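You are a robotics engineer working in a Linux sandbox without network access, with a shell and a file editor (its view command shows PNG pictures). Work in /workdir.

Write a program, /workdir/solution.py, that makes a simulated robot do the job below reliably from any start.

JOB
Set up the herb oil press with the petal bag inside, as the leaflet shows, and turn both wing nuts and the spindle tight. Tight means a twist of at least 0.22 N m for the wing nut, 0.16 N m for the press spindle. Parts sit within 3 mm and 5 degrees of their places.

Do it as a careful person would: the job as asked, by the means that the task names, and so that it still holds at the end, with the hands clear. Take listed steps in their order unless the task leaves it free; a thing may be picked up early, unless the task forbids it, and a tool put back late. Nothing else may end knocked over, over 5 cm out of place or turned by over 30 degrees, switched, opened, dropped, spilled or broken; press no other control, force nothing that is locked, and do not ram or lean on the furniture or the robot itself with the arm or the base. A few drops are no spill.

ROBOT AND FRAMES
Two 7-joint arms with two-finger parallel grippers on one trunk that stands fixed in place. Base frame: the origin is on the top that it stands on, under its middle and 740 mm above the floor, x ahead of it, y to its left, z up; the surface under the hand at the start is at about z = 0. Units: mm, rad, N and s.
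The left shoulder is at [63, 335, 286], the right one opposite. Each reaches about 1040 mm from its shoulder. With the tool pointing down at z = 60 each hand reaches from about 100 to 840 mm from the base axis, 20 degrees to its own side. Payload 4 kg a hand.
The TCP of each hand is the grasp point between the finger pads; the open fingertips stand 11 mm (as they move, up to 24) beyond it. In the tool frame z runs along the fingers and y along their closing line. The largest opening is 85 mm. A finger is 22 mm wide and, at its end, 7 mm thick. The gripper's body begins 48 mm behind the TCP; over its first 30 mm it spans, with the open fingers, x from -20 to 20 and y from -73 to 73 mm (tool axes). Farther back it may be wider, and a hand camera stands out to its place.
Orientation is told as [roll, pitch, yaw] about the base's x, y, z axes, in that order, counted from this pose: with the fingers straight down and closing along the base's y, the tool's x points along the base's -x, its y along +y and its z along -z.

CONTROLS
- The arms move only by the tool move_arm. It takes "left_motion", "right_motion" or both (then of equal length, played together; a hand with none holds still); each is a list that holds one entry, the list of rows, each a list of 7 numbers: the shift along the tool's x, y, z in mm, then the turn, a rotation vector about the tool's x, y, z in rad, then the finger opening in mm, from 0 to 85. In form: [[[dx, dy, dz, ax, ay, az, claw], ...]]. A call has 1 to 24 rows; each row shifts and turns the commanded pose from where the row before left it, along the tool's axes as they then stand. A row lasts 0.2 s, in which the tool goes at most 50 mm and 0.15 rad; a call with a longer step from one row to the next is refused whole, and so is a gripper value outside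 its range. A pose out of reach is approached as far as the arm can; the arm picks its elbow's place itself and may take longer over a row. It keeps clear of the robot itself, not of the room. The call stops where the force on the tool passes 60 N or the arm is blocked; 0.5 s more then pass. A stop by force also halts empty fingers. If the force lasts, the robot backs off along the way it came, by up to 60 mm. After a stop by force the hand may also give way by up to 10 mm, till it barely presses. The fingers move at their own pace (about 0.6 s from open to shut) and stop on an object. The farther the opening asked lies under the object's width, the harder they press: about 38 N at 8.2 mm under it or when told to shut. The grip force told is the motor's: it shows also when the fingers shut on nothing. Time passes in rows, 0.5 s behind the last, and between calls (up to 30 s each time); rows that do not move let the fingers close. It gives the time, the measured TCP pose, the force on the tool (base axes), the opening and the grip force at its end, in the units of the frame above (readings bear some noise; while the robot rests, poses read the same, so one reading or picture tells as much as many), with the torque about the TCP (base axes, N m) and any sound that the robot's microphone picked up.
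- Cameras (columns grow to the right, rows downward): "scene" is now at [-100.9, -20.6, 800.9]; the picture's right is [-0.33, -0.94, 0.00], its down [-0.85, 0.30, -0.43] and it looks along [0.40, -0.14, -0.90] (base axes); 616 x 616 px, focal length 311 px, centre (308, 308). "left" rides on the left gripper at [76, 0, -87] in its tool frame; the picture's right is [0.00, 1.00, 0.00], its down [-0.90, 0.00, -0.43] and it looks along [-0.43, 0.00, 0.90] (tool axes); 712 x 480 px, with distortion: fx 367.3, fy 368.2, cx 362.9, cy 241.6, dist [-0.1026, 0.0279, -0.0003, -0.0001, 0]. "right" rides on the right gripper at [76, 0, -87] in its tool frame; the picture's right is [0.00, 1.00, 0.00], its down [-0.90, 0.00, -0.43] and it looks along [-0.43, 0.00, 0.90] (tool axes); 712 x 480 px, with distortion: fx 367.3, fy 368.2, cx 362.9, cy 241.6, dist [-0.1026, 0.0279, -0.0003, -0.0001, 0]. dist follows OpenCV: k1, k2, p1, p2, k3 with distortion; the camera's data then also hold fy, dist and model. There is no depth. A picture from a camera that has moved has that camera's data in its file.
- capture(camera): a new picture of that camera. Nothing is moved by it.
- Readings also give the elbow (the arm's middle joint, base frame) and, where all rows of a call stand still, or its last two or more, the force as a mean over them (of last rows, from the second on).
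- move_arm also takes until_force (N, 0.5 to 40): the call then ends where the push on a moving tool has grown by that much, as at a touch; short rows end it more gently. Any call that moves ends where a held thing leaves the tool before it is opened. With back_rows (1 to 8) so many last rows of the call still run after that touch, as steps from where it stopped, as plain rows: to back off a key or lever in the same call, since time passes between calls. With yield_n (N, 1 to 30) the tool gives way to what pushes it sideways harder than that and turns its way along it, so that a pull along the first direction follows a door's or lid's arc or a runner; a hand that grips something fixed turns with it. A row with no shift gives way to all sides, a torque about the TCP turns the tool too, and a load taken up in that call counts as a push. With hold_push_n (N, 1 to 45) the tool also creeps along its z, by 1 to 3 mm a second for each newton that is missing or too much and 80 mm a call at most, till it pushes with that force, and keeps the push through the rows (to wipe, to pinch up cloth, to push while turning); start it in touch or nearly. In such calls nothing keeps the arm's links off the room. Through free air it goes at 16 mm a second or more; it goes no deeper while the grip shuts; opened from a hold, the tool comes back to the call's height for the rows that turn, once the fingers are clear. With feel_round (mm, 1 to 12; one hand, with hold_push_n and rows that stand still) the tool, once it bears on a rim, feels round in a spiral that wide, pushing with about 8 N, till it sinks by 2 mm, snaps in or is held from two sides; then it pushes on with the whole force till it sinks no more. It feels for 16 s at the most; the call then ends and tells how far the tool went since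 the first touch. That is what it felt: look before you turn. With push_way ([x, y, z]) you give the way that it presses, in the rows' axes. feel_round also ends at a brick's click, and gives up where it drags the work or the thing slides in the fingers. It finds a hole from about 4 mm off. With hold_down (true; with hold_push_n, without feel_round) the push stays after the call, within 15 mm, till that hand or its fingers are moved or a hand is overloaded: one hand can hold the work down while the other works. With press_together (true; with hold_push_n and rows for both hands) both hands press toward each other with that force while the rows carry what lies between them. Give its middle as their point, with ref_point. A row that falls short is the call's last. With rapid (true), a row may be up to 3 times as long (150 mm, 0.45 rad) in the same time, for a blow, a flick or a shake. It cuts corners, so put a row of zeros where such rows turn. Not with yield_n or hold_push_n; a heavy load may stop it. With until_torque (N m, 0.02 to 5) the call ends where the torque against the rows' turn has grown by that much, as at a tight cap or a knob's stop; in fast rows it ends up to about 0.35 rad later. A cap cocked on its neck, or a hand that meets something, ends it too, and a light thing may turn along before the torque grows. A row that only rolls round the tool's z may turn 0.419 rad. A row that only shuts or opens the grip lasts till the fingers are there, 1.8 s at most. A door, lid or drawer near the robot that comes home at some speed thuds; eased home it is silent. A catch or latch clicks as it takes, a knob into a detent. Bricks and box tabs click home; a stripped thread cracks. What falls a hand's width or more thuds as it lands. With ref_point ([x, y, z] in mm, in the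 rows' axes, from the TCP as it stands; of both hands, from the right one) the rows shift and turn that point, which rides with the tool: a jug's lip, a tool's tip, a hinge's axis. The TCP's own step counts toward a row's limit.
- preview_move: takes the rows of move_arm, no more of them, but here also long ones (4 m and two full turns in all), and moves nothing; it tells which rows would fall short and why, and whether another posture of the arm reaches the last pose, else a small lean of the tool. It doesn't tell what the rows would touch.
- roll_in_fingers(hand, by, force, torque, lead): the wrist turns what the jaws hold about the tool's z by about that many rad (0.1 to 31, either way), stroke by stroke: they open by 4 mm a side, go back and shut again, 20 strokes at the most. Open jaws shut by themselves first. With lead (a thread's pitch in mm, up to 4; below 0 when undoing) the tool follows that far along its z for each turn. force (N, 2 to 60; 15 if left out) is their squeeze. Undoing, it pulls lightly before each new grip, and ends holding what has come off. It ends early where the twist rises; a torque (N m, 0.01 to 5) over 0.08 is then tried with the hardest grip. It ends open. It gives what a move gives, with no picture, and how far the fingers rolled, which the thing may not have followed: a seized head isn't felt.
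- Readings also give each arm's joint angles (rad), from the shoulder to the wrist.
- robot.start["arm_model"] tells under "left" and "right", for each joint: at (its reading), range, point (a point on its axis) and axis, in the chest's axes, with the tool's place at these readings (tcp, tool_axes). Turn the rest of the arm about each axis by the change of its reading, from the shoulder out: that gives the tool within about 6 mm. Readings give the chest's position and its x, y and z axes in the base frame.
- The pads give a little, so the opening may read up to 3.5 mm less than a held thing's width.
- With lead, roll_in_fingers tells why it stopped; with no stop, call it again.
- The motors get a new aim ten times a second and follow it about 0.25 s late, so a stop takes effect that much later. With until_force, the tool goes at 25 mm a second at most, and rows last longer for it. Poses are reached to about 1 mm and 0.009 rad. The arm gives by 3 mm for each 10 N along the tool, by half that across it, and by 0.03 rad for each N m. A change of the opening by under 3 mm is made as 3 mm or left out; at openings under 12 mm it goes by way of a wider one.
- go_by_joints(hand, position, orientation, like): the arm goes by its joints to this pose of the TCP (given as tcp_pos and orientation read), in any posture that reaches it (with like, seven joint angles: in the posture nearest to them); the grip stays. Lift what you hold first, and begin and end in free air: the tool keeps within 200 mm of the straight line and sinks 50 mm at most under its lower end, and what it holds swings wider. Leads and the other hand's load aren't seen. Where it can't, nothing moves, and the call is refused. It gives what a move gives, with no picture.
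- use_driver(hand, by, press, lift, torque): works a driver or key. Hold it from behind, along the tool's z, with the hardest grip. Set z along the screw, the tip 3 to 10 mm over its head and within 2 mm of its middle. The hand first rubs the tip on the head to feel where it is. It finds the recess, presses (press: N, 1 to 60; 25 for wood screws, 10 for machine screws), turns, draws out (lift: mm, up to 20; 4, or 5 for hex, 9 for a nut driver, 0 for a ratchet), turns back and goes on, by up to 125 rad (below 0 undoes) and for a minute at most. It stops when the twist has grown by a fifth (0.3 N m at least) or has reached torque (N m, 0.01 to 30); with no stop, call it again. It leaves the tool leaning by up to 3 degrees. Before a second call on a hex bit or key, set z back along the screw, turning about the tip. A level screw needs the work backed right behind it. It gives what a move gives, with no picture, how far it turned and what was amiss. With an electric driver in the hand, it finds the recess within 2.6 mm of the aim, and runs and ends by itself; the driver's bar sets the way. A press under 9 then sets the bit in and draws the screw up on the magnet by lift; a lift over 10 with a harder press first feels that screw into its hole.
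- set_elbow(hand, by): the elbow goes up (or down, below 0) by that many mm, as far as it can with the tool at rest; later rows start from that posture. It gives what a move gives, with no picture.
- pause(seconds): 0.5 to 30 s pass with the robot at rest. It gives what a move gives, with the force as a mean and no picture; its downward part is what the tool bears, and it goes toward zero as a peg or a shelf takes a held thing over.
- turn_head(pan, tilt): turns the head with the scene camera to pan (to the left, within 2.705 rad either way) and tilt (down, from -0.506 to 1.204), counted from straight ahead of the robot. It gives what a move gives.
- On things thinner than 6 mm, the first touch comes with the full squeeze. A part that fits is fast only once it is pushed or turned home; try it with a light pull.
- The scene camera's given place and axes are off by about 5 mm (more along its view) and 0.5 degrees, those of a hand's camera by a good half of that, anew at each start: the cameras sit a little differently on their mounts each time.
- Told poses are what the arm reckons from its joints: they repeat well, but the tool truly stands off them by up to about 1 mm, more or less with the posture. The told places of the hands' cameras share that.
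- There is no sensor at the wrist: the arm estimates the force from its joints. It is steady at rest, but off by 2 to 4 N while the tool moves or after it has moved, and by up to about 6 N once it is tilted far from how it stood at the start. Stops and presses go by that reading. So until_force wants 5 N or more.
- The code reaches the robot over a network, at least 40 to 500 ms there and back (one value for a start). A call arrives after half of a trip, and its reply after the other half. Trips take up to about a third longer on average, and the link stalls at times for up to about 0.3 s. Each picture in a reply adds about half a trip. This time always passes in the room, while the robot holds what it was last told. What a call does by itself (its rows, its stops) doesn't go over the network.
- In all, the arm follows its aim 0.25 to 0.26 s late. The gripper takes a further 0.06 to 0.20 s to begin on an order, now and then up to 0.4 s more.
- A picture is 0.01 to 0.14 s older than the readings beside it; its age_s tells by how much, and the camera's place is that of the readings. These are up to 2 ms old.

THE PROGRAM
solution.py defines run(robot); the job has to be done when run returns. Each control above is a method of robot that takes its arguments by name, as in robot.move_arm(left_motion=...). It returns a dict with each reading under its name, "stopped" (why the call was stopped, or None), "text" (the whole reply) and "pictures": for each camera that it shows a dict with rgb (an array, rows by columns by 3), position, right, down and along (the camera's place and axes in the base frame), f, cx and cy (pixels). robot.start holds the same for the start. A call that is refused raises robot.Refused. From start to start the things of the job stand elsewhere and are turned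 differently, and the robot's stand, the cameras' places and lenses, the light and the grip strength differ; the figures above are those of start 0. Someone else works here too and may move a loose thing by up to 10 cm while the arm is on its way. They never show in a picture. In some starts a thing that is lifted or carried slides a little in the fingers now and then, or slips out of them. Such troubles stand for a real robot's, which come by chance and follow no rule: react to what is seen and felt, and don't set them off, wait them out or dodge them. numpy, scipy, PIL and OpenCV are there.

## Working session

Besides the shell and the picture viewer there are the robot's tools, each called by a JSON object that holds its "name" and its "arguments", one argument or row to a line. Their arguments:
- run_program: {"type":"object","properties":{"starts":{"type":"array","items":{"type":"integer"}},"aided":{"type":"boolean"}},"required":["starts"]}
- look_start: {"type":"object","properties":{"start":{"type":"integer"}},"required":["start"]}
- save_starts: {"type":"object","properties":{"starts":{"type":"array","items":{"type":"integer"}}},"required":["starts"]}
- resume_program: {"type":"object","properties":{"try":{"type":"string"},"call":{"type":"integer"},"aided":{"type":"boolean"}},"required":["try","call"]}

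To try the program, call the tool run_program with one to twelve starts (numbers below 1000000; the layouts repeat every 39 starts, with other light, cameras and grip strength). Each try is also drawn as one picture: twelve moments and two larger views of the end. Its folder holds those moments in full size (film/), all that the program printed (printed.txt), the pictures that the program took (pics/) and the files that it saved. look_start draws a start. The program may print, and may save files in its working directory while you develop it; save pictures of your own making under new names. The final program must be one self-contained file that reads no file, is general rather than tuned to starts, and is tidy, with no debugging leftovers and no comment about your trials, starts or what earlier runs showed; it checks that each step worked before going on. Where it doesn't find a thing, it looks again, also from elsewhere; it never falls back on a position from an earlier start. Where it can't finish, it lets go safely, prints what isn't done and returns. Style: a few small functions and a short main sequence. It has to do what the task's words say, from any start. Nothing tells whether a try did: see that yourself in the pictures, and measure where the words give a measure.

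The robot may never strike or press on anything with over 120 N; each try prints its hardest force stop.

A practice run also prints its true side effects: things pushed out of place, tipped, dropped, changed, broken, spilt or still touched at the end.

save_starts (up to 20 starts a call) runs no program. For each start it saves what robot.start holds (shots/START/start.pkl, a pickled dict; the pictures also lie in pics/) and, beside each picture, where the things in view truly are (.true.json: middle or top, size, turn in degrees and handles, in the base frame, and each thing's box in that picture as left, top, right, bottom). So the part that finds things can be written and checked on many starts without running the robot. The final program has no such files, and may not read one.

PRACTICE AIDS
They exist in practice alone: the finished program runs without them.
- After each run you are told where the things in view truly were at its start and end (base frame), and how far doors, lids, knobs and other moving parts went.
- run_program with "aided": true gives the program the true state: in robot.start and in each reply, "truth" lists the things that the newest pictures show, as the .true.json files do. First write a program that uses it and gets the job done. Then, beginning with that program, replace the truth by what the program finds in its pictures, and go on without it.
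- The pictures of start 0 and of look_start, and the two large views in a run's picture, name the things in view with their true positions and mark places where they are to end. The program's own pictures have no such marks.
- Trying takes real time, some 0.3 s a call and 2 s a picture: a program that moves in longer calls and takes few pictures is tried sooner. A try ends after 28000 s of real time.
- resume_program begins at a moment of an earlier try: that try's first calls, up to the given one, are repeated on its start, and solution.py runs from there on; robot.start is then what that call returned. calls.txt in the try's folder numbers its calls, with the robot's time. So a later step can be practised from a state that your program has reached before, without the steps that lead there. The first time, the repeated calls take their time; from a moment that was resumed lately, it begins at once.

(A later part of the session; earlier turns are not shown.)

```bash
cd /workdir; cat src/03_vision.py
```

```text
# ---------------------------------------------------------------- pictures

EDGE_BINS = 8
IN_PLACE = np.zeros((1, 3))
CHANCE = 0.35      # about this share of a misplaced model's edges meets an edge all the same
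WOOD = (0.21, 0.32)
PALETTE = {        # the logarithms of red / green, green / blue and brightness against the table's, and their spreads
    "wood": ((0, 0, -0.05), (0.05, 0.07, 0.25)),
    "board": ((-0.27, -0.25, -0.08), (0.05, 0.06, 0.22)),
    "white": ((-0.2, -0.3, 0.54), (0.05, 0.06, 0.2)),
    "dark": ((-0.22, -0.27, -0.9), (0.05, 0.06, 0.3)),
    "brown": ((0.01, -0.15, -0.85), (0.06, 0.07, 0.3)),
    "green": ((-0.49, -0.14, -0.35), (0.07, 0.06, 0.3)),
    "yellow": ((0.04, 0.45, -0.3), (0.08, 0.16, 0.4)),
}


def hand_model(tool, opening):
    """What of a hand hides things from its camera."""
    tip, y = fingertip(opening), opening / 2
    sides = [prism for side in (-1, 1) for prism in (block(26, 16, tip - 45, tip + 1.5, y=side * (y + 7)),
                                                     block(42, 70, -100, tip - 36, y=side * (y + 32)))]
    return Thing("hand", tool, [*sides, block(44, 90, -100, -46)])


class View:
    """A picture without distortion, and where it was taken from."""

    def __init__(self, picture, mount=None, hand=None):
        axes = Rotation.from_matrix(np.c_[picture["right"], picture["down"], picture["along"]]).as_matrix()
        self.told, self.mount, self.hand = pose(picture["position"], axes), pose() if mount is None else mount, hand
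        self.focal = np.array([picture["f"], picture.get("fy", picture["f"])])
        self.centre = np.array([picture["cx"], picture["cy"]]) - 0.5
        lens = np.c_[np.r_[np.diag(self.focal), [[0, 0]]], [*self.centre, 1]]
        self.rgb = cv2.undistort(np.float32(picture["rgb"]), lens, np.array(picture.get("dist", [0] * 5), float))
        self.smooth = cv2.GaussianBlur(self.rgb, (0, 0), 0.8)
        self.size = np.array(self.rgb.shape[1::-1])

    @property
    def pose(self):
        return self.told @ self.mount

    @property
    def eye(self):
        return self.pose[:3, 3]

    def project(self, points):
        local = (points - self.eye) @ self.pose[:3, :3]
        return local[..., :2] / np.maximum(local[..., 2:], 1) * self.focal + self.centre

    def slopes(self, points):
        """How the pixels of points change as the points move: 2 x 3 numbers for each."""
        return np.stack([self.project(points + 0.5 * axis) - self.project(points - 0.5 * axis) for axis in (X, Y, Z)], -1)

    def shows(self, points, things=()):
        """Which points are in the picture and not behind the hand or one of the things."""
        pixels = self.project(points)
        shown = ((pixels > 4) & (pixels < self.size - 5)).all(-1)
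        for thing in [*things, *filter(None, [self.hand])]:
            shown[shown] = ~thing.hides(points[shown], self.eye)
        return shown

    def uncovered(self, room):
        """Which pixels look onto the table past the hand and the known things."""
        columns, rows = (np.arange(1.5, size, 4) for size in self.size)
        rays = np.c_[(grid(columns, rows) - self.centre) / self.focal, np.ones(len(columns) * len(rows))] @ self.pose[:3, :3].T
        points = self.eye + rays * self.eye[2] / np.maximum(-rays[:, 2:], 0.2)
        shown = (self.shows(points, room.obstacles()) & (room.to_walls(points) > 5)).reshape(len(columns), -1)
        return cv2.resize(cv2.erode(np.float32(shown.T), np.ones((3, 3))), tuple(self.size))

    def sample(self, image, pixels):
        flat = np.float32(pixels).reshape(-1, pixels.shape[-2], 2)
        values = cv2.remap(image, flat, None, cv2.INTER_LINEAR, borderMode=cv2.BORDER_REPLICATE)
        return values.reshape(pixels.shape[:-1] + image.shape[2:])

    @cached_property
    def colours(self):
        """Each pixel's place in the palette, which is counted from the table's colour in this picture."""
        tones = np.log(self.smooth + 12) @ np.float32([(1, 0, 1 / 3), (-1, 1, 1 / 3), (0, -1, 1 / 3)])
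        table = grid(np.arange(0, 620, 12), np.arange(-600, 600, 12), [0])
        samples, wood = self.sample(tones, self.project(table[self.shows(table), None]))[:, 0], np.array([*WOOD, 5])
        for reach in (0.17, 0.1):
            near = np.linalg.norm(samples[:, :2] - wood[:2], axis=1) < reach
            wood = np.median(samples[near], 0) if near.sum() > 10 else wood
        return np.argmin([(((tones - np.float32(wood + tone)) / np.float32(spread)) ** 2).sum(-1)
                          for tone, spread in PALETTE.values()], 0).astype(np.uint8)

    def coloured(self, colour):
        return np.float32(self.colours == list(PALETTE).index(colour))

    @cached_property
    def edginess(self):
        """For each direction across an edge, how sure it is (0 to 1) that a pixel lies on such an edge."""
        dx, dy = (cv2.Scharr(self.smooth, -1, *order) / 32 for order in ((1, 0), (0, 1)))
        xx, yy, xy = (dx * dx).mean(2), (dy * dy).mean(2), (dx * dy).mean(2)
        strength = np.sqrt(xx + yy) / (cv2.blur(self.smooth.mean(2), (5, 5)) + 40)
        strength = np.maximum(strength - 0.6 * cv2.blur(strength, (7, 7)), 0)
        sure = strength ** 2 / (strength ** 2 + 0.016 ** 2)
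        across = np.arctan2(2 * xy, xx - yy)
        return np.array([sure * np.exp(2.5 * (np.cos(across - angle) - 1))
                         for angle in np.arange(EDGE_BINS, dtype=np.float32) * np.float32(2 * np.pi / EDGE_BINS)])


def seen_edges(thing, frames, view, others=()):
    """For each frame: the middles of the thing's edge pieces, their normals in the picture, and their weights.

    A weight is the piece's visible length in pixels; a crease between two visible faces counts for less.
    """
    eyes, lines, creased = moved(inverse(frames), [view.eye]), [], []
    for prism in thing.prisms:
        lines.append(prism.edges(eyes[:, 0]))
        creased.append(prism.distance(lines[-1].mean(2) + unit(lines[-1].mean(2) - eyes)) < -0.01)
    lines = np.concatenate(lines, 1)
    middles, ends = lines.mean(2), [view.project(moved(frames, lines[:, :, end])) for end in (0, 1)]
    points = moved(frames, middles)
    shown = ~np.any([prism.hides(middles, eyes) for prism in thing.prisms], 0)
    shown[shown] = view.shows(points[shown], others)
    along = ends[1] - ends[0]
    return points, unit(along[..., ::-1] * (1, -1)), np.linalg.norm(along, axis=-1) * shown * np.where(np.hstack(creased), 0.2, 1)


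def edge_bins(normals):
    return np.round(np.arctan2(normals[..., 1], normals[..., 0]) * EDGE_BINS / np.pi).astype(int) % EDGE_BINS


def edge_support(thing, frames, shifts, views, others, slack):
    """For each frame and shift, the length of the model's edges that have an edge within `slack` mm, and of all in view."""
    found, length = np.zeros((len(frames), len(shifts))), np.full((len(frames), 1), 1e-6)
    middle = moved(frames, [thing.centre]).mean((0, 1))
    for view in views:
        points, normals, weights = seen_edges(thing, frames, view, others)
        if not weights.any():
            continue
        keep = np.argsort(-weights, axis=1)[:, :(weights > 0).sum(1).max()]
        pixels, bins, weights = (values[np.arange(len(frames))[:, None], keep] for values in
                                 (np.clip(view.project(points), 0, view.size - 1), edge_bins(normals), weights))
        slopes = view.slopes(middle)
        steps, scale = np.round(shifts @ slopes.T).astype(int), np.linalg.norm(slopes, 2)
        reach, pad = int(np.clip(round(slack * scale), 1, 6)), np.abs(steps).max() + 1
        low, high = pixels.min((0, 1)).astype(int), pixels.max((0, 1)).astype(int) + 2 * pad + 1
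        window = np.pad(view.edginess[:, max(low[1] - pad, 0):high[1] - pad, max(low[0] - pad, 0):high[0] - pad],
                        [(0, 0), *((max(pad - low[i], 0), pad + 1) for i in (1, 0))])
        window = np.array([cv2.blur(cv2.dilate(layer, np.ones((2 * reach + 1,) * 2, np.uint8)), (3, 3)) for layer in window])
        columns, rows = np.moveaxis(np.round(pixels).astype(int) - low + pad, -1, 0)
        index = (bins * window.shape[1] + rows) * window.shape[2] + columns
        values = window.ravel()[index[:, None] + (steps @ (1, window.shape[2]))[:, None]]
        found += (values @ np.float32(weights)[..., None])[..., 0] / scale
        length += weights.sum(1, keepdims=True) / scale
    return found, length


def edge_offsets(view, pixels, normals, reach):
    """How far along their normals from pixels the picture's nearest clear edge lies, and how clear it is."""
    offsets = np.arange(-reach - 1.5, reach + 1.6, 0.5)
    colours = view.sample(view.smooth, pixels[:, None] + offsets[:, None] * normals[:, None])
    contrast = np.linalg.norm(colours[:, 2:] - colours[:, :-2], axis=-1)
    before, here, after, offsets = contrast[:, :-2], contrast[:, 1:-1], contrast[:, 2:], offsets[2:-2]
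    sure = here / (here + 0.05 * (colours.mean((1, 2))[:, None] + 40))
    merit = np.where((here >= before) & (here > after), sure ** 3 * np.exp(-1.5 * (offsets / reach) ** 2), 0)
    best = np.arange(len(pixels)), merit.argmax(1)
    between = 0.25 * (after - before)[best] / np.maximum((2 * here - before - after)[best], 1e-6)
    return offsets[best[1]] + np.clip(between, -0.25, 0.25), sure[best] ** 3 * (merit[best] > 0)


FREE, UPRIGHT, FLAT = np.eye(6), np.eye(6)[[0, 1, 2, 5]], np.eye(6)[[0, 1, 5]]


def refine(thing, frame, views, others=(), freedom=FREE):
    """Moves a frame till the model's edges lie on the pictures'; `freedom` has the twists about its middle that are allowed."""
    for slack in (4.5, 3.3, 2.5, 1.8, 1.3, 1, 0.8):
        middle, found = moved(frame, [thing.centre])[0], []
        for view in views:
            points, normals, lengths = (values[0] for values in seen_edges(thing, frame[None], view, others))
            points, normals, lengths = points[lengths > 0], normals[lengths > 0], lengths[lengths > 0]
            if len(points):
                reach = np.clip(slack * np.linalg.norm(view.slopes(middle), 2), 1.5, 10)
                pulls = (normals[:, None] @ view.slopes(points))[:, 0]
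                offsets, sure = edge_offsets(view, view.project(points), normals, reach)
                found.append((np.c_[pulls, np.cross(points - middle, pulls) / 20] @ freedom.T, offsets,
                              sure * lengths, np.full(len(points), reach)))
        if not found:
            break
        (rows, offsets, weights, reaches), step = map(np.concatenate, zip(*found)), np.zeros(len(freedom))
        for strictness in (1, 2, 3):
            weighted = rows.T * (weights / (1 + (strictness * (offsets - rows @ step) / reaches) ** 2) ** 2)
            step = np.linalg.solve(weighted @ rows + 0.3 * np.eye(len(freedom)), weighted @ offsets)
        twist = step @ freedom
        frame = pose(middle + twist[:3], twist[3:] / 20) @ pose(-middle) @ frame
    return frame


def grid(*axes):
    return np.stack(np.meshgrid(*axes, indexing="ij"), -1).reshape(-1, len(axes))


def evidence(found, length):
    return found - CHANCE * length


def best_frames(thing, frames, shifts, views, others, slack, count):
    """The frames that fit the pictures best, each at its best shift, as (evidence, frame)."""
    merits = evidence(*edge_support(thing, frames, shifts, views, others, slack))
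    return [(merits[i].max(), pose(shifts[merits[i].argmax()]) @ frames[i]) for i in np.argsort(-merits.max(1))[:count]]


def support(thing, views, others=()):
    """The share of the thing's visible edges that the pictures show where the model has them."""
    found, length = edge_support(thing, thing.pose[None], IN_PLACE, views, others, 0.7)
    return float(found[0, 0] / length[0, 0])


def best_fit(thing, guesses, views, others=(), freedom=FREE):
    """The thing at that one of the rated guesses which fits best once refined."""
    fits = np.array([refine(thing, frame, views, others, freedom) for _, frame in guesses])
    return thing.at(best_frames(thing, fits, IN_PLACE, views, others, 0.7, 1)[0][1])


def calibrate(views, base):
    """Finds how a hand's camera truly sits on its mount, and where the base is, from views of it all round."""
    marks, steps = base.corners[[0, 1, 2, 3, -1, -56 * 3 - 1]], np.arange(-33, 34, 3)
    for _ in range(2):
        starts = np.array([base.pose @ pose(z * Z, yaw * Z) for z in (-8, 0, 8) for yaw in (-0.05, 0, 0.05)])
        fits = [best_fit(base, best_frames(base, starts, grid(steps, steps, [0]), [view], (), 1.5, 3), [view]) for view in views]
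        seen = [(view.told, inverse(view.pose) @ fit.pose) for view, fit in zip(views, fits) if support(fit, [view]) > 0.72]
        if len(seen) < 3:
            return False

        def unpacked(x):
            return pose(x[:3], x[3:6] / 100), base.pose @ pose((*x[6:8], 0), x[8] / 100 * Z)

        def misses(x):
            mount, frame = unpacked(x)
            apart_by = [moved(told @ mount @ local, marks) - moved(frame, marks) for told, local in seen]
            return np.r_[np.ravel(apart_by), 0.05 * x[:3], 0.5 * x[3:6]]

        result = least_squares(misses, np.zeros(9), loss="soft_l1")
        views[0].mount[:], base.pose = unpacked(result.x)
        if len(seen) == len(views) and np.abs(result.fun[:-6]).max() < 2:
            break
    return np.abs(result.fun[:-6]).max() < 3


LEANING, LYING = [(0.33, 0)], [(1.2, 0), (1.57, 0)]
ATTITUDES = {                                           # how things come to rest: tilt, and spin about their own axis
    "dish": [(0, 0), *LEANING],
    "cylinder": [(0, 0), *LEANING, *LYING],
    "bag": [(0, 0), *LEANING, *LYING],
    "piston": [(0, 0), *LEANING, (1.6, 0), (1.95, 0)],
    "sleeve": [(0, 0), *LYING],
    "crossbar": [(0, 0), (0.15, 0), (0.3, 0), (0.35, np.pi / 2), (1.57, np.pi / 2)],
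    "nut": [(0, 0), (np.pi, 0), *((tilt, np.pi / 2 + roll) for tilt in (1.2, 1.57, 1.9) for roll in (-0.3, 0.3))],
    "spindle": [(0, 0), (1.15, 0), (1.33, 0), (1.55, 0), (np.pi, 0)],
}


def search(kind, spot, views, others):
    """The thing of this kind that fits the pictures best with its coloured part about a spot on the table."""
    thing, guesses = Thing(kind, pose()), []
    steps = 3 * (np.arange(-8, 9) if kind == "cylinder" else np.arange(-5, 6))
    shifts = grid(steps, steps, (0, BOARD_TOP, 17)[:2 + (kind == "crossbar")])
    marked = np.vstack([prism.corners for prism in thing.prisms if prism.colour]).mean(0)
    for tilt, spin in ATTITUDES[kind]:
        count = 1 if np.sin(tilt) < 0.01 and all(prism.round for prism in thing.prisms) else int(np.clip(thing.radius, 24, 72))
        turns = Rotation.from_euler("ZYZ", grid(np.arange(count) * 2 * np.pi / count, [tilt], [spin])).as_matrix()
        frames = np.array([pose((*(spot[:2] - (turn @ marked)[:2]), -(thing.corners @ turn[2]).min()), turn) for turn in turns])
        guesses += best_frames(thing, frames, shifts, views, others, 1.8, 2)
    guesses = sorted(guesses, key=lambda guess: -guess[0])[:10]
    for _ in range(int(thing.radius / 22)):
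        guesses = best_frames(thing, np.array([frame for _, frame in guesses]), grid(steps, steps, [0]), views, others, 1.8, 10)
    return best_fit(thing, guesses[:6], views, others)


def likely_spots(kind, views, room):
    """Places on the table where the views agree on the kind's colour, or on detail that no known thing explains."""
    model = Thing(kind, pose())
    colour = next(prism.colour for prism in model.prisms if prism.colour)
    axes = np.arange(60, room.back, 4), np.arange(room.right, room.left, 4), (18, 35, 75)
    points, sums = grid(*axes).reshape(len(axes[0]), -1, 3), 0
    for view in views:
        unknown = view.uncovered(room)
        cue = view.coloured(colour) + cv2.blur(view.edginess.max(0), (5, 5))
        sums = sums + view.sample(np.dstack([cue * unknown, unknown]), view.project(points))
    sums = sums.reshape(len(axes[0]), -1, 3, 2)
    blur = min(model.radius, 50) / 10
    rating = ndimage.gaussian_filter(sums[..., 0] / (sums[..., 1] + 1), (blur, blur, 0)).max(2)
    peaks = np.argwhere(rating == ndimage.maximum_filter(rating, 7))
    peaks = sorted(peaks, key=lambda peak: -rating[tuple(peak)])[:7]
    return [(rating[i, j], np.array([axes[0][i], axes[1][j], 20.0])) for i, j in peaks]


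def best_rectangles(top_view, size, count=1):
    """The poses of rectangles inside which a top view of the table is high, and around which it is low."""
    reach = int(np.hypot(*size) / 8) + 8
    cells, ratings = 4 * grid(*[np.arange(-reach, reach + 1)] * 2), []
    yaws = np.arange(-np.pi / 2, np.pi / 2, 0.05)
    for yaw in yaws:
        beyond = (np.abs(cells @ pose(turn=yaw * Z)[:2, :2]) - np.divide(size, 2)).max(1).reshape(2 * reach + 1, -1)
        inside, around = (beyond < 0) & (beyond > -40), (beyond > 0) & (beyond < 20)
        ratings.append(cv2.filter2D(top_view, -1, inside / inside.sum() - around / around.sum()))
    ratings, found = np.array(ratings), []
    for _ in range(count):
        turn, i, j = np.unravel_index(ratings.argmax(), ratings.shape)
        found.append(pose(TOP_VIEW[i, j], yaws[turn] * Z))
        ratings[:, np.linalg.norm(TOP_VIEW - TOP_VIEW[i, j], axis=-1) < min(size)] = -np.inf
    return found


TOP_VIEW = grid(np.arange(0, 900, 4), np.arange(-900, 900, 4), [5]).reshape(225, 450, 3)


def read_scene(view):
    """The table's edges, the press base, the boards and the leaflet, from a picture of the head's camera."""
    wood, board, green = (view.sample(view.coloured(colour), view.project(TOP_VIEW)) for colour in ("wood", "board", "green"))
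    patches = ndimage.label(ndimage.binary_opening(wood > 0.5, iterations=2))[0]
    table = TOP_VIEW[np.bincount(patches.ravel())[patches] * (patches > 0) > 1200]
    (_, right, _), (back, left, _) = np.percentile(table, (0.3, 99.7), axis=0)
    things = [Thing("base", raised(best_rectangles(green, (180, 120))[0], -5))]
    things += [Thing("board", raised(frame, -5)) for frame in best_rectangles(board - wood, (270, 240), 2)]
    leaflet, steps = Thing("leaflet", pose()), np.arange(-15, 16, 6)
    frames = np.array([pose((x, y, 0), yaw * Z) for x, y, yaw in grid(np.arange(back - 85, 380, -36), np.arange(right + 200, left - 200, 36), (-0.1, 0, 0.1))])
    things.append(best_fit(leaflet, best_frames(leaflet, frames, grid(steps, steps, [0]), [view], (), 5, 4), [view], (), FLAT))
    return Room(things, back, right, left)


def nearest_views(views, spot, room, count=3):
    """The views that show a spot best."""
    shown = [view for view in views if view.shows(spot + 20 * np.array([X, -X, Y, -Y]), room.all("column", "leaflet")).all()]
    return sorted(shown, key=lambda view: np.linalg.norm(view.eye - spot) + 3 * np.linalg.norm((view.eye - spot)[:2]))[:count]


def refit(thing, views, room, span, freedom=FLAT):
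    """The thing at the place within a span of its last one where it fits the pictures best."""
    others, steps = room.obstacles(thing), np.linspace(-span, span, 11)
    starts = np.array([thing.pose @ pose(turn=yaw * Z) for yaw in np.linspace(-0.4, 0.4, 5) * span / thing.radius])
    return best_fit(thing, best_frames(thing, starts, grid(steps, steps, [0]), views, others, span / 8, 3), views, others, freedom)


def find_fixtures(views, room):
    """Fits the boards and the leaflet closely, and finds the board that bears the spindle's holder and the pegs."""
    for thing in room.all("board", "leaflet"):
        thing.pose = refit(thing, views, room, 40 if thing.kind == "leaflet" else 15).pose
    frames = np.array([board.pose @ pose(turn=yaw * Z) for board in room.all("board") for yaw in (0, np.pi)])
    frame = best_frames(Thing("pegs", pose()), frames, IN_PLACE, views, room.obstacles(), 1.5, 1)[0][1]
    room.things += [Thing("pegs", frame), Thing("holder", frame @ HOLDER)]


PARTS = {"crossbar": 1, "dish": 1, "piston": 1, "bag": 1, "nut": 2, "cylinder": 1, "spindle": 1, "sleeve": 2}
FAIR = {"bag": 0.4, "spindle": 0.52, "sleeve": 0.66}      # the least support of a true fit, where it isn't 0.58


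def convincing(fit, views, room, share=1.0, instead_of=None):
    return support(fit, views, room.obstacles(instead_of)) > share * FAIR.get(fit.kind, 0.58)


def identify(room, views):
    """Adds to the room those of the missing parts that the pictures show."""
    for kind, count in PARTS.items():
        for _ in range(count - len(room.all(kind))):
            fits = []
            for rating, spot in likely_spots(kind, views, room):
                near = nearest_views(views, spot, room)
                thing = near and search(kind, spot, near, room.obstacles())
                if thing and convincing(thing, near, room) and distance(room.obstacles(), thing.middle[None])[0] > 0:
                    fits.append((support(thing, near, room.obstacles()) + 0.3 * rating, thing))
                    if convincing(thing, near, room, 1.22):
                        break
            room.things += [thing for _, thing in sorted(fits, key=lambda fit: fit[0])[-1:]]


def merit(thing, views, room, without):
    return best_frames(thing, thing.pose[None], IN_PLACE, views, room.obstacles(without), 0.7, 1)[0][0]


def fit_closely(thing, views, room):
    """The pose at which a part fits close pictures best; quite upright, if it is nearly so."""
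    others = room.obstacles(thing)
    marked = moved(thing.pose, np.vstack([prism.corners for prism in thing.prisms if prism.colour])).mean(0)
    fits = [refit(thing, views, room, 6, FREE), search(thing.kind, marked, views, others)]
    best = max(fits, key=lambda fit: merit(fit, views, room, thing))
    frame = turned_over(best) if thing.kind in REVERSIBLE and best.pose[2, 2] < 0 else best.pose
    if frame[2, 2] > 0.93:
        erect = pose(best.middle, np.arctan2(frame[1, 0], frame[0, 0]) * Z) @ pose(-thing.centre)
        erect = thing.at(refine(thing, erect, views, others, UPRIGHT))
        if thing.kind == "spindle" or merit(erect, views, room, thing) > 0.9 * merit(best, views, room, thing):
            return erect.pose
    return frame
```

```bash
cd /workdir; cat src/04_plan.py
```

```text
# ---------------------------------------------------------------- the room, and ways through it

@dataclass
class Room:
    """What is known of the table: its things, its walls, which parts are in the press, and which grasps were tried."""
    things: list
    back: float
    right: float
    left: float
    arms: list = field(default_factory=list)
    fitted: list = field(default_factory=list)
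    tried: Counter = field(default_factory=Counter)

    @property
    def base(self):
        return self.all("base")[0]

    def all(self, *kinds):
        return [thing for thing in self.things if thing.kind in kinds]

    def loose(self, *kinds):
        return [thing for thing in self.all(*kinds) if thing not in self.fitted]

    def obstacles(self, *without):
        return [thing for thing in self.things if thing.kind != "board" and thing not in without]

    def relocate(self, thing, frame):
        """Gives a thing another pose; the base takes the fitted parts along."""
        for part in self.fitted if thing is self.base else ():
            part.pose = frame @ inverse(thing.pose) @ part.pose
        thing.pose = frame

    def ground(self, points, margin=0.0):
        """The height of the table or board under points, with the boards grown by a margin."""
        height = np.zeros(np.shape(points)[:-1])
        for board in self.all("board"):
            local = (points - board.pose[:3, 3]) @ board.pose[:3, :3]
            height[(np.abs(local[..., :2]) < board.corners.max(0)[:2] + margin).all(-1)] = BOARD_TOP
        return height

    def to_walls(self, points):
        return np.minimum(self.back - points[..., 0], np.minimum(points[..., 1] - self.right, self.left - points[..., 1]))

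    def gaps(self, arm, tools, spheres, without=None):
        """For each tool pose, the gap of the spheres and the forearm to the things, and to the ground."""
        elbow, wrist = arm.links(arm.joints(tools))
        forearm = np.stack([wrist + share * (elbow - wrist) for share in (0.15, 0.35, 0.6, 1)], -2)
        points = np.concatenate([moved(tools, spheres[:, :3]), forearm], -2)
        radii = np.r_[spheres[:, 3], 48, 48, 48, 72]
        things = self.obstacles(without) + [other.idle for other in self.arms if other is not arm]
        gap = (np.minimum(distance(things, points, 100.0), self.to_walls(points)) - radii).min(-1)
        return np.minimum(gap, 25), (points[..., 2] - radii - self.ground(points, 3)).min(-1)

    def way(self, arm, goal):
        """Poses from the arm's tool to a goal: directly, or by the lowest detour upward that is clear."""
        spheres, carried = hand_spheres(arm.opening), arm.load and arm.load.thing
        if carried:
            spheres = np.r_[spheres, np.pad(moved(inverse(arm.load.grasp), carried.skin()), ((0, 0), (0, 1)))]
        ends = np.array([arm.tool, goal])
        at_ends = np.min(self.gaps(arm, ends, spheres, carried), 0) - 1.5
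        lowest = max(int(ends[:, 2, 3].min()) - 1, 140 * (apart(*ends) > 150))
        for margin, height in product((20, 10, 3), range(lowest, 600, 30)):
            start, end = (raised(tool, max(0, height - tool[2, 3])) for tool in ends)
            first = arm.joints(start)
            first[5] += 2 * np.pi * np.round((arm.present_joints()[5] - first[5]) / (2 * np.pi))
            up = [*line(ends[0], start), start] if height > ends[0, 2, 3] else []
            down = [end, *line(end, goal)] if height > goal[2, 3] else []
            tools = up + arm.swing(first, arm.joints(end)) + down
            fine = np.array([step for a, b in zip([arm.tool] + tools, tools) for step in line(a, b, 9, 0.05)])
            from_ends = np.linalg.norm(fine[:, None, :3, 3] - ends[:, :3, 3], axis=-1)
            wanted = np.minimum(margin, (at_ends + 0.15 * from_ends).min(1))
            if (np.minimum(*self.gaps(arm, fine, spheres, carried)) >= wanted).all():
                return tools
        raise Trouble(f"the {arm.name} arm has no clear way")

    def go(self, arm, goal):
        """Takes an arm to a pose, once the other one is home.  A free arm that is twisted is first set straight."""
        for other in self.arms:
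            if not other.load and abs(other.read("joint angles")[2]) > 0.9:
                other.follow(self.way(other, raised(other.tool, max(1, 330 - other.tool[2, 3]))))
                other.take_posture(other.home)
            if other is not arm and apart(other.tool, other.home) > 30:
                other.follow(self.way(other, other.home))
        arm.raise_elbow()
        arm.follow(self.way(arm, goal))


APPROACH, HOVER = 45, 30


def nearest_arm(room, point):
    return min(room.arms, key=lambda arm: np.linalg.norm(point - arm.shoulder))


def crowding(gap):
    """The cost of a narrow gap."""
    return np.where(gap < 1.5, np.inf, 8 * np.clip(1 - gap / 10, 0, 1) ** 2)


BULK = np.array([sphere for sphere in hand_spheres(40) if sphere[3] > 15])


def effort(room, arm, tools, joints, without):
    """The cost of turning the arm from these joints to tool poses; infinite where it does not reach or its bulk has no room."""
    reached = arm.joints(tools)
    costs = np.abs(reached - joints) @ (1, 0.3, 0.3, 0.3, 0.3, 0.4) + 3 * lean(tools) ** 2
    costs += np.maximum(-arm.side * tools[:, 1, 3] - 60, 0) / 40
    outward = arm.side * (arm.links(reached)[0] - arm.shoulder)[:, 1]
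    costs += np.maximum(outward - max(room.to_walls(arm.shoulder) - 200, 0), 0) / 20
    costs[~arm.reaches(tools) | ~arm.reaches(backed(tools, APPROACH)) | (tools[:, 2, 2] > -0.3)] = np.inf
    near = np.isfinite(costs)
    if near.any():
        costs[near] += crowding(np.min(room.gaps(arm, np.array([tools[near], backed(tools[near], APPROACH)]), BULK, without), (0, 1)) / 2) / 2
    return costs


def backed(tools, by):
    return tools @ pose(-by * Z)


def viewpoint(room, arm, thing, earlier):
    """A tool pose whose camera sees a thing from near by, and from another side than the earlier views."""
    tilts = [np.zeros(3), *np.pad(polygon(0.35, 6), ((0, 0), (0, 1)))]
    tools = np.array([pose(thing.middle, tilt) @ pose(turn=yaw * Z) @ DOWN @ pose(-(CAMERA + far * SIGHT))
                      for tilt, yaw, far in product(tilts, np.arange(16) * np.pi / 8, (150, 190, 240, 300))])
    eyes = moved(tools, [CAMERA])[:, 0]
    costs = 0.6 * effort(room, arm, tools, arm.present_joints(), None)
    costs += np.abs(np.linalg.norm(eyes - thing.middle, axis=1) - 110 - 1.8 * thing.radius) / 50
    for view in earlier:
        costs += 8 * np.clip(1 - np.arccos(np.clip(unit(eyes - thing.middle) @ unit(view.eye - thing.middle), -1, 1)) / 0.8, 0, 1)
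    order = [i for i in np.argsort(costs)[:200] if np.isfinite(costs[i])]
    gaps = np.minimum(*room.gaps(arm, tools[order], hand_spheres(WIDE_OPEN))) if order else []
    points = moved(thing.pose, thing.skin()[::5])
    rated = [(costs[i] + 6 * np.any([other.hides(points, eyes[i]) for other in room.obstacles(thing)], 0).mean(), i)
             for i in [i for i, gap in zip(order, gaps) if gap > 20][:40]]
    if not rated:
        raise Trouble(f"the {arm.name} hand cannot get a look at the {thing.kind}")
    return tools[min(rated)[1]]


# ---------------------------------------------------------------- grasps

@dataclass
class Hold:
    """Where the pads may take a part: how wide it is there, and between which heights on the axis of the hold's frame."""
    width: float
    low: float
    high: float
    steepest: float           # the largest angle of the tool to the axis with which the part is fitted; below 0: none
    bearings: tuple = ()      # the closing line's angles about the axis; any angle if there are none
    skew: float = 0.0         # how far the closing line may stray from them
    squeeze: float = 10.0     # how far under the width the fingers are told to go
    aside: float = 0.0        # how far from the axis the pads meet, along the closing line
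    frame: np.ndarray = field(default_factory=pose)


ALONG, ACROSS = (0, np.pi), (np.pi / 2, -np.pi / 2)


def endwise(length, radius, squeeze=10):
    """Holds of a lying part by its two ends; they only serve to shift it."""
    return [Hold(length, -radius, radius, -1, ACROSS, squeeze=squeeze, frame=pose(length / 2 * Z, turn * X)) for turn in ACROSS]


HOLDS = {
    "dish": [Hold(4.5, 9, 26, 0.3, aside=42.8)],
    "cylinder": [Hold(58, 30, 64, 0.55)],
    "bag": [Hold(45, 21, 33, 0.3, squeeze=5), *endwise(35, 15, 5)],
    "piston": [Hold(20, 24, 46, 0.55)],
    "sleeve": [Hold(18, 15, 50, 0.55), *endwise(50, 7)],
    "crossbar": [*(Hold(30, 1, 14, 0.3, ACROSS, frame=pose(along * X)) for along in (0, -30, 30)),
                 *(replace(hold, low=4) for hold in endwise(14, 15))],
    "nut": [Hold(18, 2, 12, 0.55, ACROSS), Hold(41.5, 9, 20.6, -1, ALONG, skew=0.4), *endwise(18, 4)],
    "spindle": [Hold(45, 64, 82, 0), Hold(12, 30, 54, -1)],
}
REVERSIBLE = ("cylinder", "bag", "sleeve", "crossbar")


@dataclass
class Load:
    """A planned or present grasp.  The thing is picked up at `origin`; `grasp` is the tool's pose in its frame."""
    arm: Arm
    thing: Thing
    hold: Hold
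    origin: np.ndarray
    grasp: np.ndarray
    opening: float


def turned_over(thing):
    return thing.pose @ pose(thing.corners[:, 2].max() * Z, np.pi * X)


def level_bearing(frame):
    """The angle about a leaning frame's z axis of the direction across it that is level."""
    return np.arctan2(frame[2, 0], -frame[2, 1]) if lean(frame) > 0.1 else 0.0


def bearings_for(frame, hold):
    """The closing line's angles about a hold's axis, and by how much each strays from the hold's own."""
    level = level_bearing(frame)
    if not hold.bearings:
        lying = np.add.outer(ALONG, (0, -0.3, 0.3)).ravel()
        return [(level + angle, 0) for angle in (lying if lean(frame) > 0.9 else np.arange(16) * np.pi / 8)]
    to_level = np.clip(np.arctan(np.tan(level - hold.bearings[0])), -hold.skew, hold.skew) * (lean(frame) > 0.9)
    return [(angle + stray, stray) for angle in hold.bearings for stray in {0, to_level / 2, to_level}]


def hovering(room, thing, frame):
    """By how much a resting thing seems to be above the ground; its height in the pictures is off by about that."""
    skin = moved(frame, thing.skin())
    return np.clip((skin[:, 2] - room.ground(skin, -1)).min(), -2.5, 2.5)


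def grasps(room, thing, origin, hold, steepest):
    """Tool poses at a hold, none deeper than the ground allows, and a cost for each that grows as the pads cover less."""
    frame, tip, length = origin @ hold.frame, fingertip(hold.width), hold.high - hold.low
    pitches = [pitch for pitch in np.radians(np.arange(-180, 180, 7.5)) if abs(pitch) < steepest]
    local = np.array([pose((0, hold.aside, height), pitch * Y) @ DOWN @ pose((depth - tip) * Z) for pitch in pitches
                      for height in np.arange(hold.low - 8 * abs(np.sin(pitch)) - 1, hold.high + 3, 3)
                      for depth in (0, 5, 10)[:1 + 2 * int(abs(pitch) > 0.2)]])
    bearings, strays = np.transpose(bearings_for(frame, hold))
    tools = frame @ np.array([pose(turn=(bearing - np.pi / 2) * Z) for bearing in bearings])[:, None] @ local
    tips = moved(tools, grid((-11, 11), np.outer((-1, 1), hold.width / 2 + np.array([0, 5, 10.5])).ravel(), [tip]))
    sunk = np.maximum(room.ground(tips, 3) + hovering(room, thing, origin) + 0.3 - tips[..., 2], 0).max(-1)
    tools[..., :3, 3] -= tools[..., :3, 2] * (sunk / np.maximum(-tools[..., 2, 2], 0.2))[..., None]
    contacts = moved(inverse(tools) @ frame, np.linspace(hold.low, hold.high, 12)[:, None] * Z) - tip * Z
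    offsets = np.maximum(hold.width / 2 * np.abs(np.sin(strays)) - 2, 0)[:, None, None, None] * local[:, None, 0, :3]
    covered = [length * ((np.abs(side[..., 0]) < 10.5) & (np.abs(side[..., 2] + 17) < 16.5)).mean(-1)
               for side in (contacts + offsets, contacts - offsets)]
    costs = (4 * (1 - np.minimum(np.mean(covered, 0), 28) / min(length, 28)) + np.abs(contacts[..., 0].mean(-1)) / 20
             + np.maximum(-contacts[..., 2].max(-1) - 3, 0) / 5 + np.abs(strays)[:, None] + 0.3 * (sunk > 0) + 3 * np.abs(tools[..., 2, 1]))
    good = (np.min(covered, 0) > 2.5) & (np.max(covered, 0) >= 6)
    return tools[good], costs[good]


def attitude_for(thing, frame, purpose):
    """How a thing from a frame is put down: on its foot, unless it does not stand and is only shifted."""
    if purpose != "shift" or frame[2, 2] > 0.6:
        return np.eye(3)
    tilt = {"spindle": 1.25, "crossbar": 0.9}.get(thing.kind, np.pi / 2)      # so tilted, the crossbar tips over flat
    tilt = max(tilt, np.arccos(max(frame[2, 2], -1)) - 0.95)
    return (pose(turn=-tilt * X) @ pose(turn=-level_bearing(frame) * Z))[:3, :3]


def reachable_grasps(room, arm, thing, hold, origin, purpose):
    """Grasps that serve a purpose ("fit", "stand" or "shift") as (cost, load), the best first."""
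    steepest = {"fit": hold.steepest + 0.01, "stand": 1.2 * hold.frame[2, 2], "shift": np.pi}[purpose]
    if steepest < 0.005:
        return []
    tools, costs = grasps(room, thing, origin, hold, steepest)
    up = origin[:3, :3] @ attitude_for(thing, origin, purpose)[2]
    steep = np.arccos(np.clip(-tools[:, :3, 2] @ up, -1, 1))
    costs = costs + effort(room, arm, tools, arm.present_joints(), thing) + steep + 2 * steep ** 2 + 3 * np.abs(tools[:, :3, 1] @ up)
    costs += np.abs(hold.frame[0, 3]) / 20 + 2 * (1 - hold.frame[2, 2]) + 2 * room.tried[arm, hold.width, purpose]
    usable = np.isfinite(costs) & arm.reaches(raised(tools, APPROACH))
    return [(costs[i], Load(arm, thing, hold, origin, inverse(origin) @ tools[i], 0)) for i in np.argsort(costs) if usable[i]][:1200]


def clearance_costs(room, loads, gap):
    """The cost of bringing the fingers, opened by a gap more than is needed, to grasps of one kind."""
    arm, thing, spheres = loads[0].arm, loads[0].thing, hand_spheres(min(WIDE_OPEN, loads[0].hold.width + gap))
    tools = np.array([load.origin @ load.grasp for load in loads])
    sweep = np.array([backed(tools, by) for by in (0, 8, 18, 30, APPROACH)])
    clear, above = room.gaps(arm, sweep, spheres, thing)
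    own = (thing.distance(moved(sweep, spheres[:, :3]), 50.0) - spheres[:, 3]).min((0, 2))
    grounded = above.min(0) < hovering(room, thing, loads[0].origin) - 0.3
    return crowding(clear.min(0)) + crowding(2.5 * own) + crowding(above[-1]) + np.where(grounded, np.inf, (16 - gap) / 8)


def pick_options(room, thing, purpose):
    """The clear grasps of a thing as (cost, load), the best first, and only a few for each way that the tool points."""
    either_end = thing.kind in REVERSIBLE and lean(thing.pose) > 0.6 and purpose != "shift"
    frames = [thing.pose, turned_over(thing)] if either_end else [thing.pose]
    options = []
    for arm, hold, frame in product(room.arms, HOLDS[thing.kind], frames):
        waiting, clear = reachable_grasps(room, arm, thing, hold, frame, purpose), []
        for first in range(0, len(waiting), 100):
            batch = waiting[first:first + 100]
            if len(clear) > 60 or batch[0][0] > 5 + min([cost for cost, _ in options + clear], default=np.inf):
                break
            extras = np.array([clearance_costs(room, [load for _, load in batch], gap) for gap in (16, 8)])
            clear += [(cost + extra.min(), replace(load, opening=min(WIDE_OPEN, hold.width + (16, 8)[extra.argmin()])))
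                      for (cost, load), extra in zip(batch, extras.T) if np.isfinite(extra.min())]
        options += clear
    return sorted(options, key=lambda option: option[0])


def best_place(room, load, places, costs, rise):
    """Of poses for a held thing, the one that the arm lowers it to best from `rise` above, as (cost, pose)."""
    arm, tools = load.arm, places @ load.grasp
    costs = costs + effort(room, arm, tools, arm.joints(load.origin @ load.grasp), load.thing)
    if load.thing.kind == "spindle" and load.hold.steepest == 0:      # the wrist has to roll on to start the thread
        costs = costs + 4 * np.maximum(arm.joints(tools)[:, 5] - 0.8, 0)
    free = np.isfinite(costs) & arm.reaches(raised(tools, rise))
    order = [i for i in np.argsort(costs) if free[i]][:30]
    if not order:
        return np.inf, None
    down = np.array([raised(tools[order], by) for by in np.linspace(0, rise, 5)])
    away = np.array([backed(tools[order], by) for by in (0, 15, APPROACH)])
    clear, above = np.min([np.min(room.gaps(arm, sweep, hand_spheres(load.hold.width + gap), load.thing), 1)
                           for sweep, gap in ((down, 0), (away, 10))], 0)
    total = costs[order] + crowding(clear) + np.where(above > -2, 0, np.inf)
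    return total.min(), places[order[total.argmin()]]


def best_plan(room, thing, purpose, places, costs, rise):
    """The cheapest way to take a thing to one of some poses, as (cost, load, pose)."""
    best, tried = (np.inf, None, None), Counter()
    for cost, load in pick_options(room, thing, purpose):
        sort = load.arm.name, load.hold.width, round(load.grasp[2, 2], 2), round(load.grasp[2, 0], 1), round(load.grasp[2, 3] / 2)
        tried[sort] += 1
        if cost > best[0] or len(tried) > 60:
            break
        if tried[sort] <= 2:
            more, place = best_place(room, load, places, costs, rise)
            best = min(best, (cost + more, load, place), key=lambda plan: plan[0])
    return best


def spins(frame, count=24):
    return np.array([frame @ pose(turn=angle * Z) for angle in np.arange(count) * 2 * np.pi / count])


def handiness(room, thing, places):
    """The cost of taking a thing from these poses with the tool halfway between its axis and the vertical."""
    down = -unit(places[:, :3, 2] + Z)
    tools, costs = np.tile(pose(), (len(places), 1, 1)), []
    for arm, way in product(room.arms, (1, -1)):
        side = way * unit(np.cross(down, places[:, :3, 2] + 1e-3 * X))
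        tools[:, :3] = np.stack([np.cross(side, down), side, down, moved(places, [thing.centre])[:, 0] - 10 * down], -1)
        costs.append(effort(room, arm, tools, arm.joints(arm.home), thing))
    return np.min(costs, 0)


def free_places(room, thing, attitude):
    """Poses of a thing in an attitude, at any heading, on level ground with room about it; and their costs."""
    spots = grid(np.arange(150, room.back - 150, 30), np.arange(room.right + 160, room.left - 160, 30), [0])
    spots[:, 2] = room.ground(spots, thing.radius + 8)
    space = distance(room.obstacles(thing), spots + 8 * Z, 150.0) - thing.radius
    costs = (np.linalg.norm(spots - thing.middle, axis=1) + np.linalg.norm(spots - room.base.middle, axis=1)) / 400
    costs += 3 * np.clip(1 - space / 70, 0, 1) + handiness(room, thing, np.array([pose(spot) for spot in spots]))
    costs[(space < 20) | (spots[:, 2] != room.ground(spots, -thing.radius - 8))] = np.inf
    resting, chosen = pose(turn=attitude) @ pose(-thing.centre), []
    for i in np.argsort(costs):
        if len(chosen) < 10 and all(np.linalg.norm(spots[i] - spots[j]) > 50 for j in chosen):
            chosen.append(i)
    places = np.vstack([spins(pose(spots[i] - moved(resting, thing.corners)[:, 2].min() * Z)) @ resting for i in chosen])
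    return places, np.repeat(costs[chosen], 24) + handiness(room, thing, places)
```

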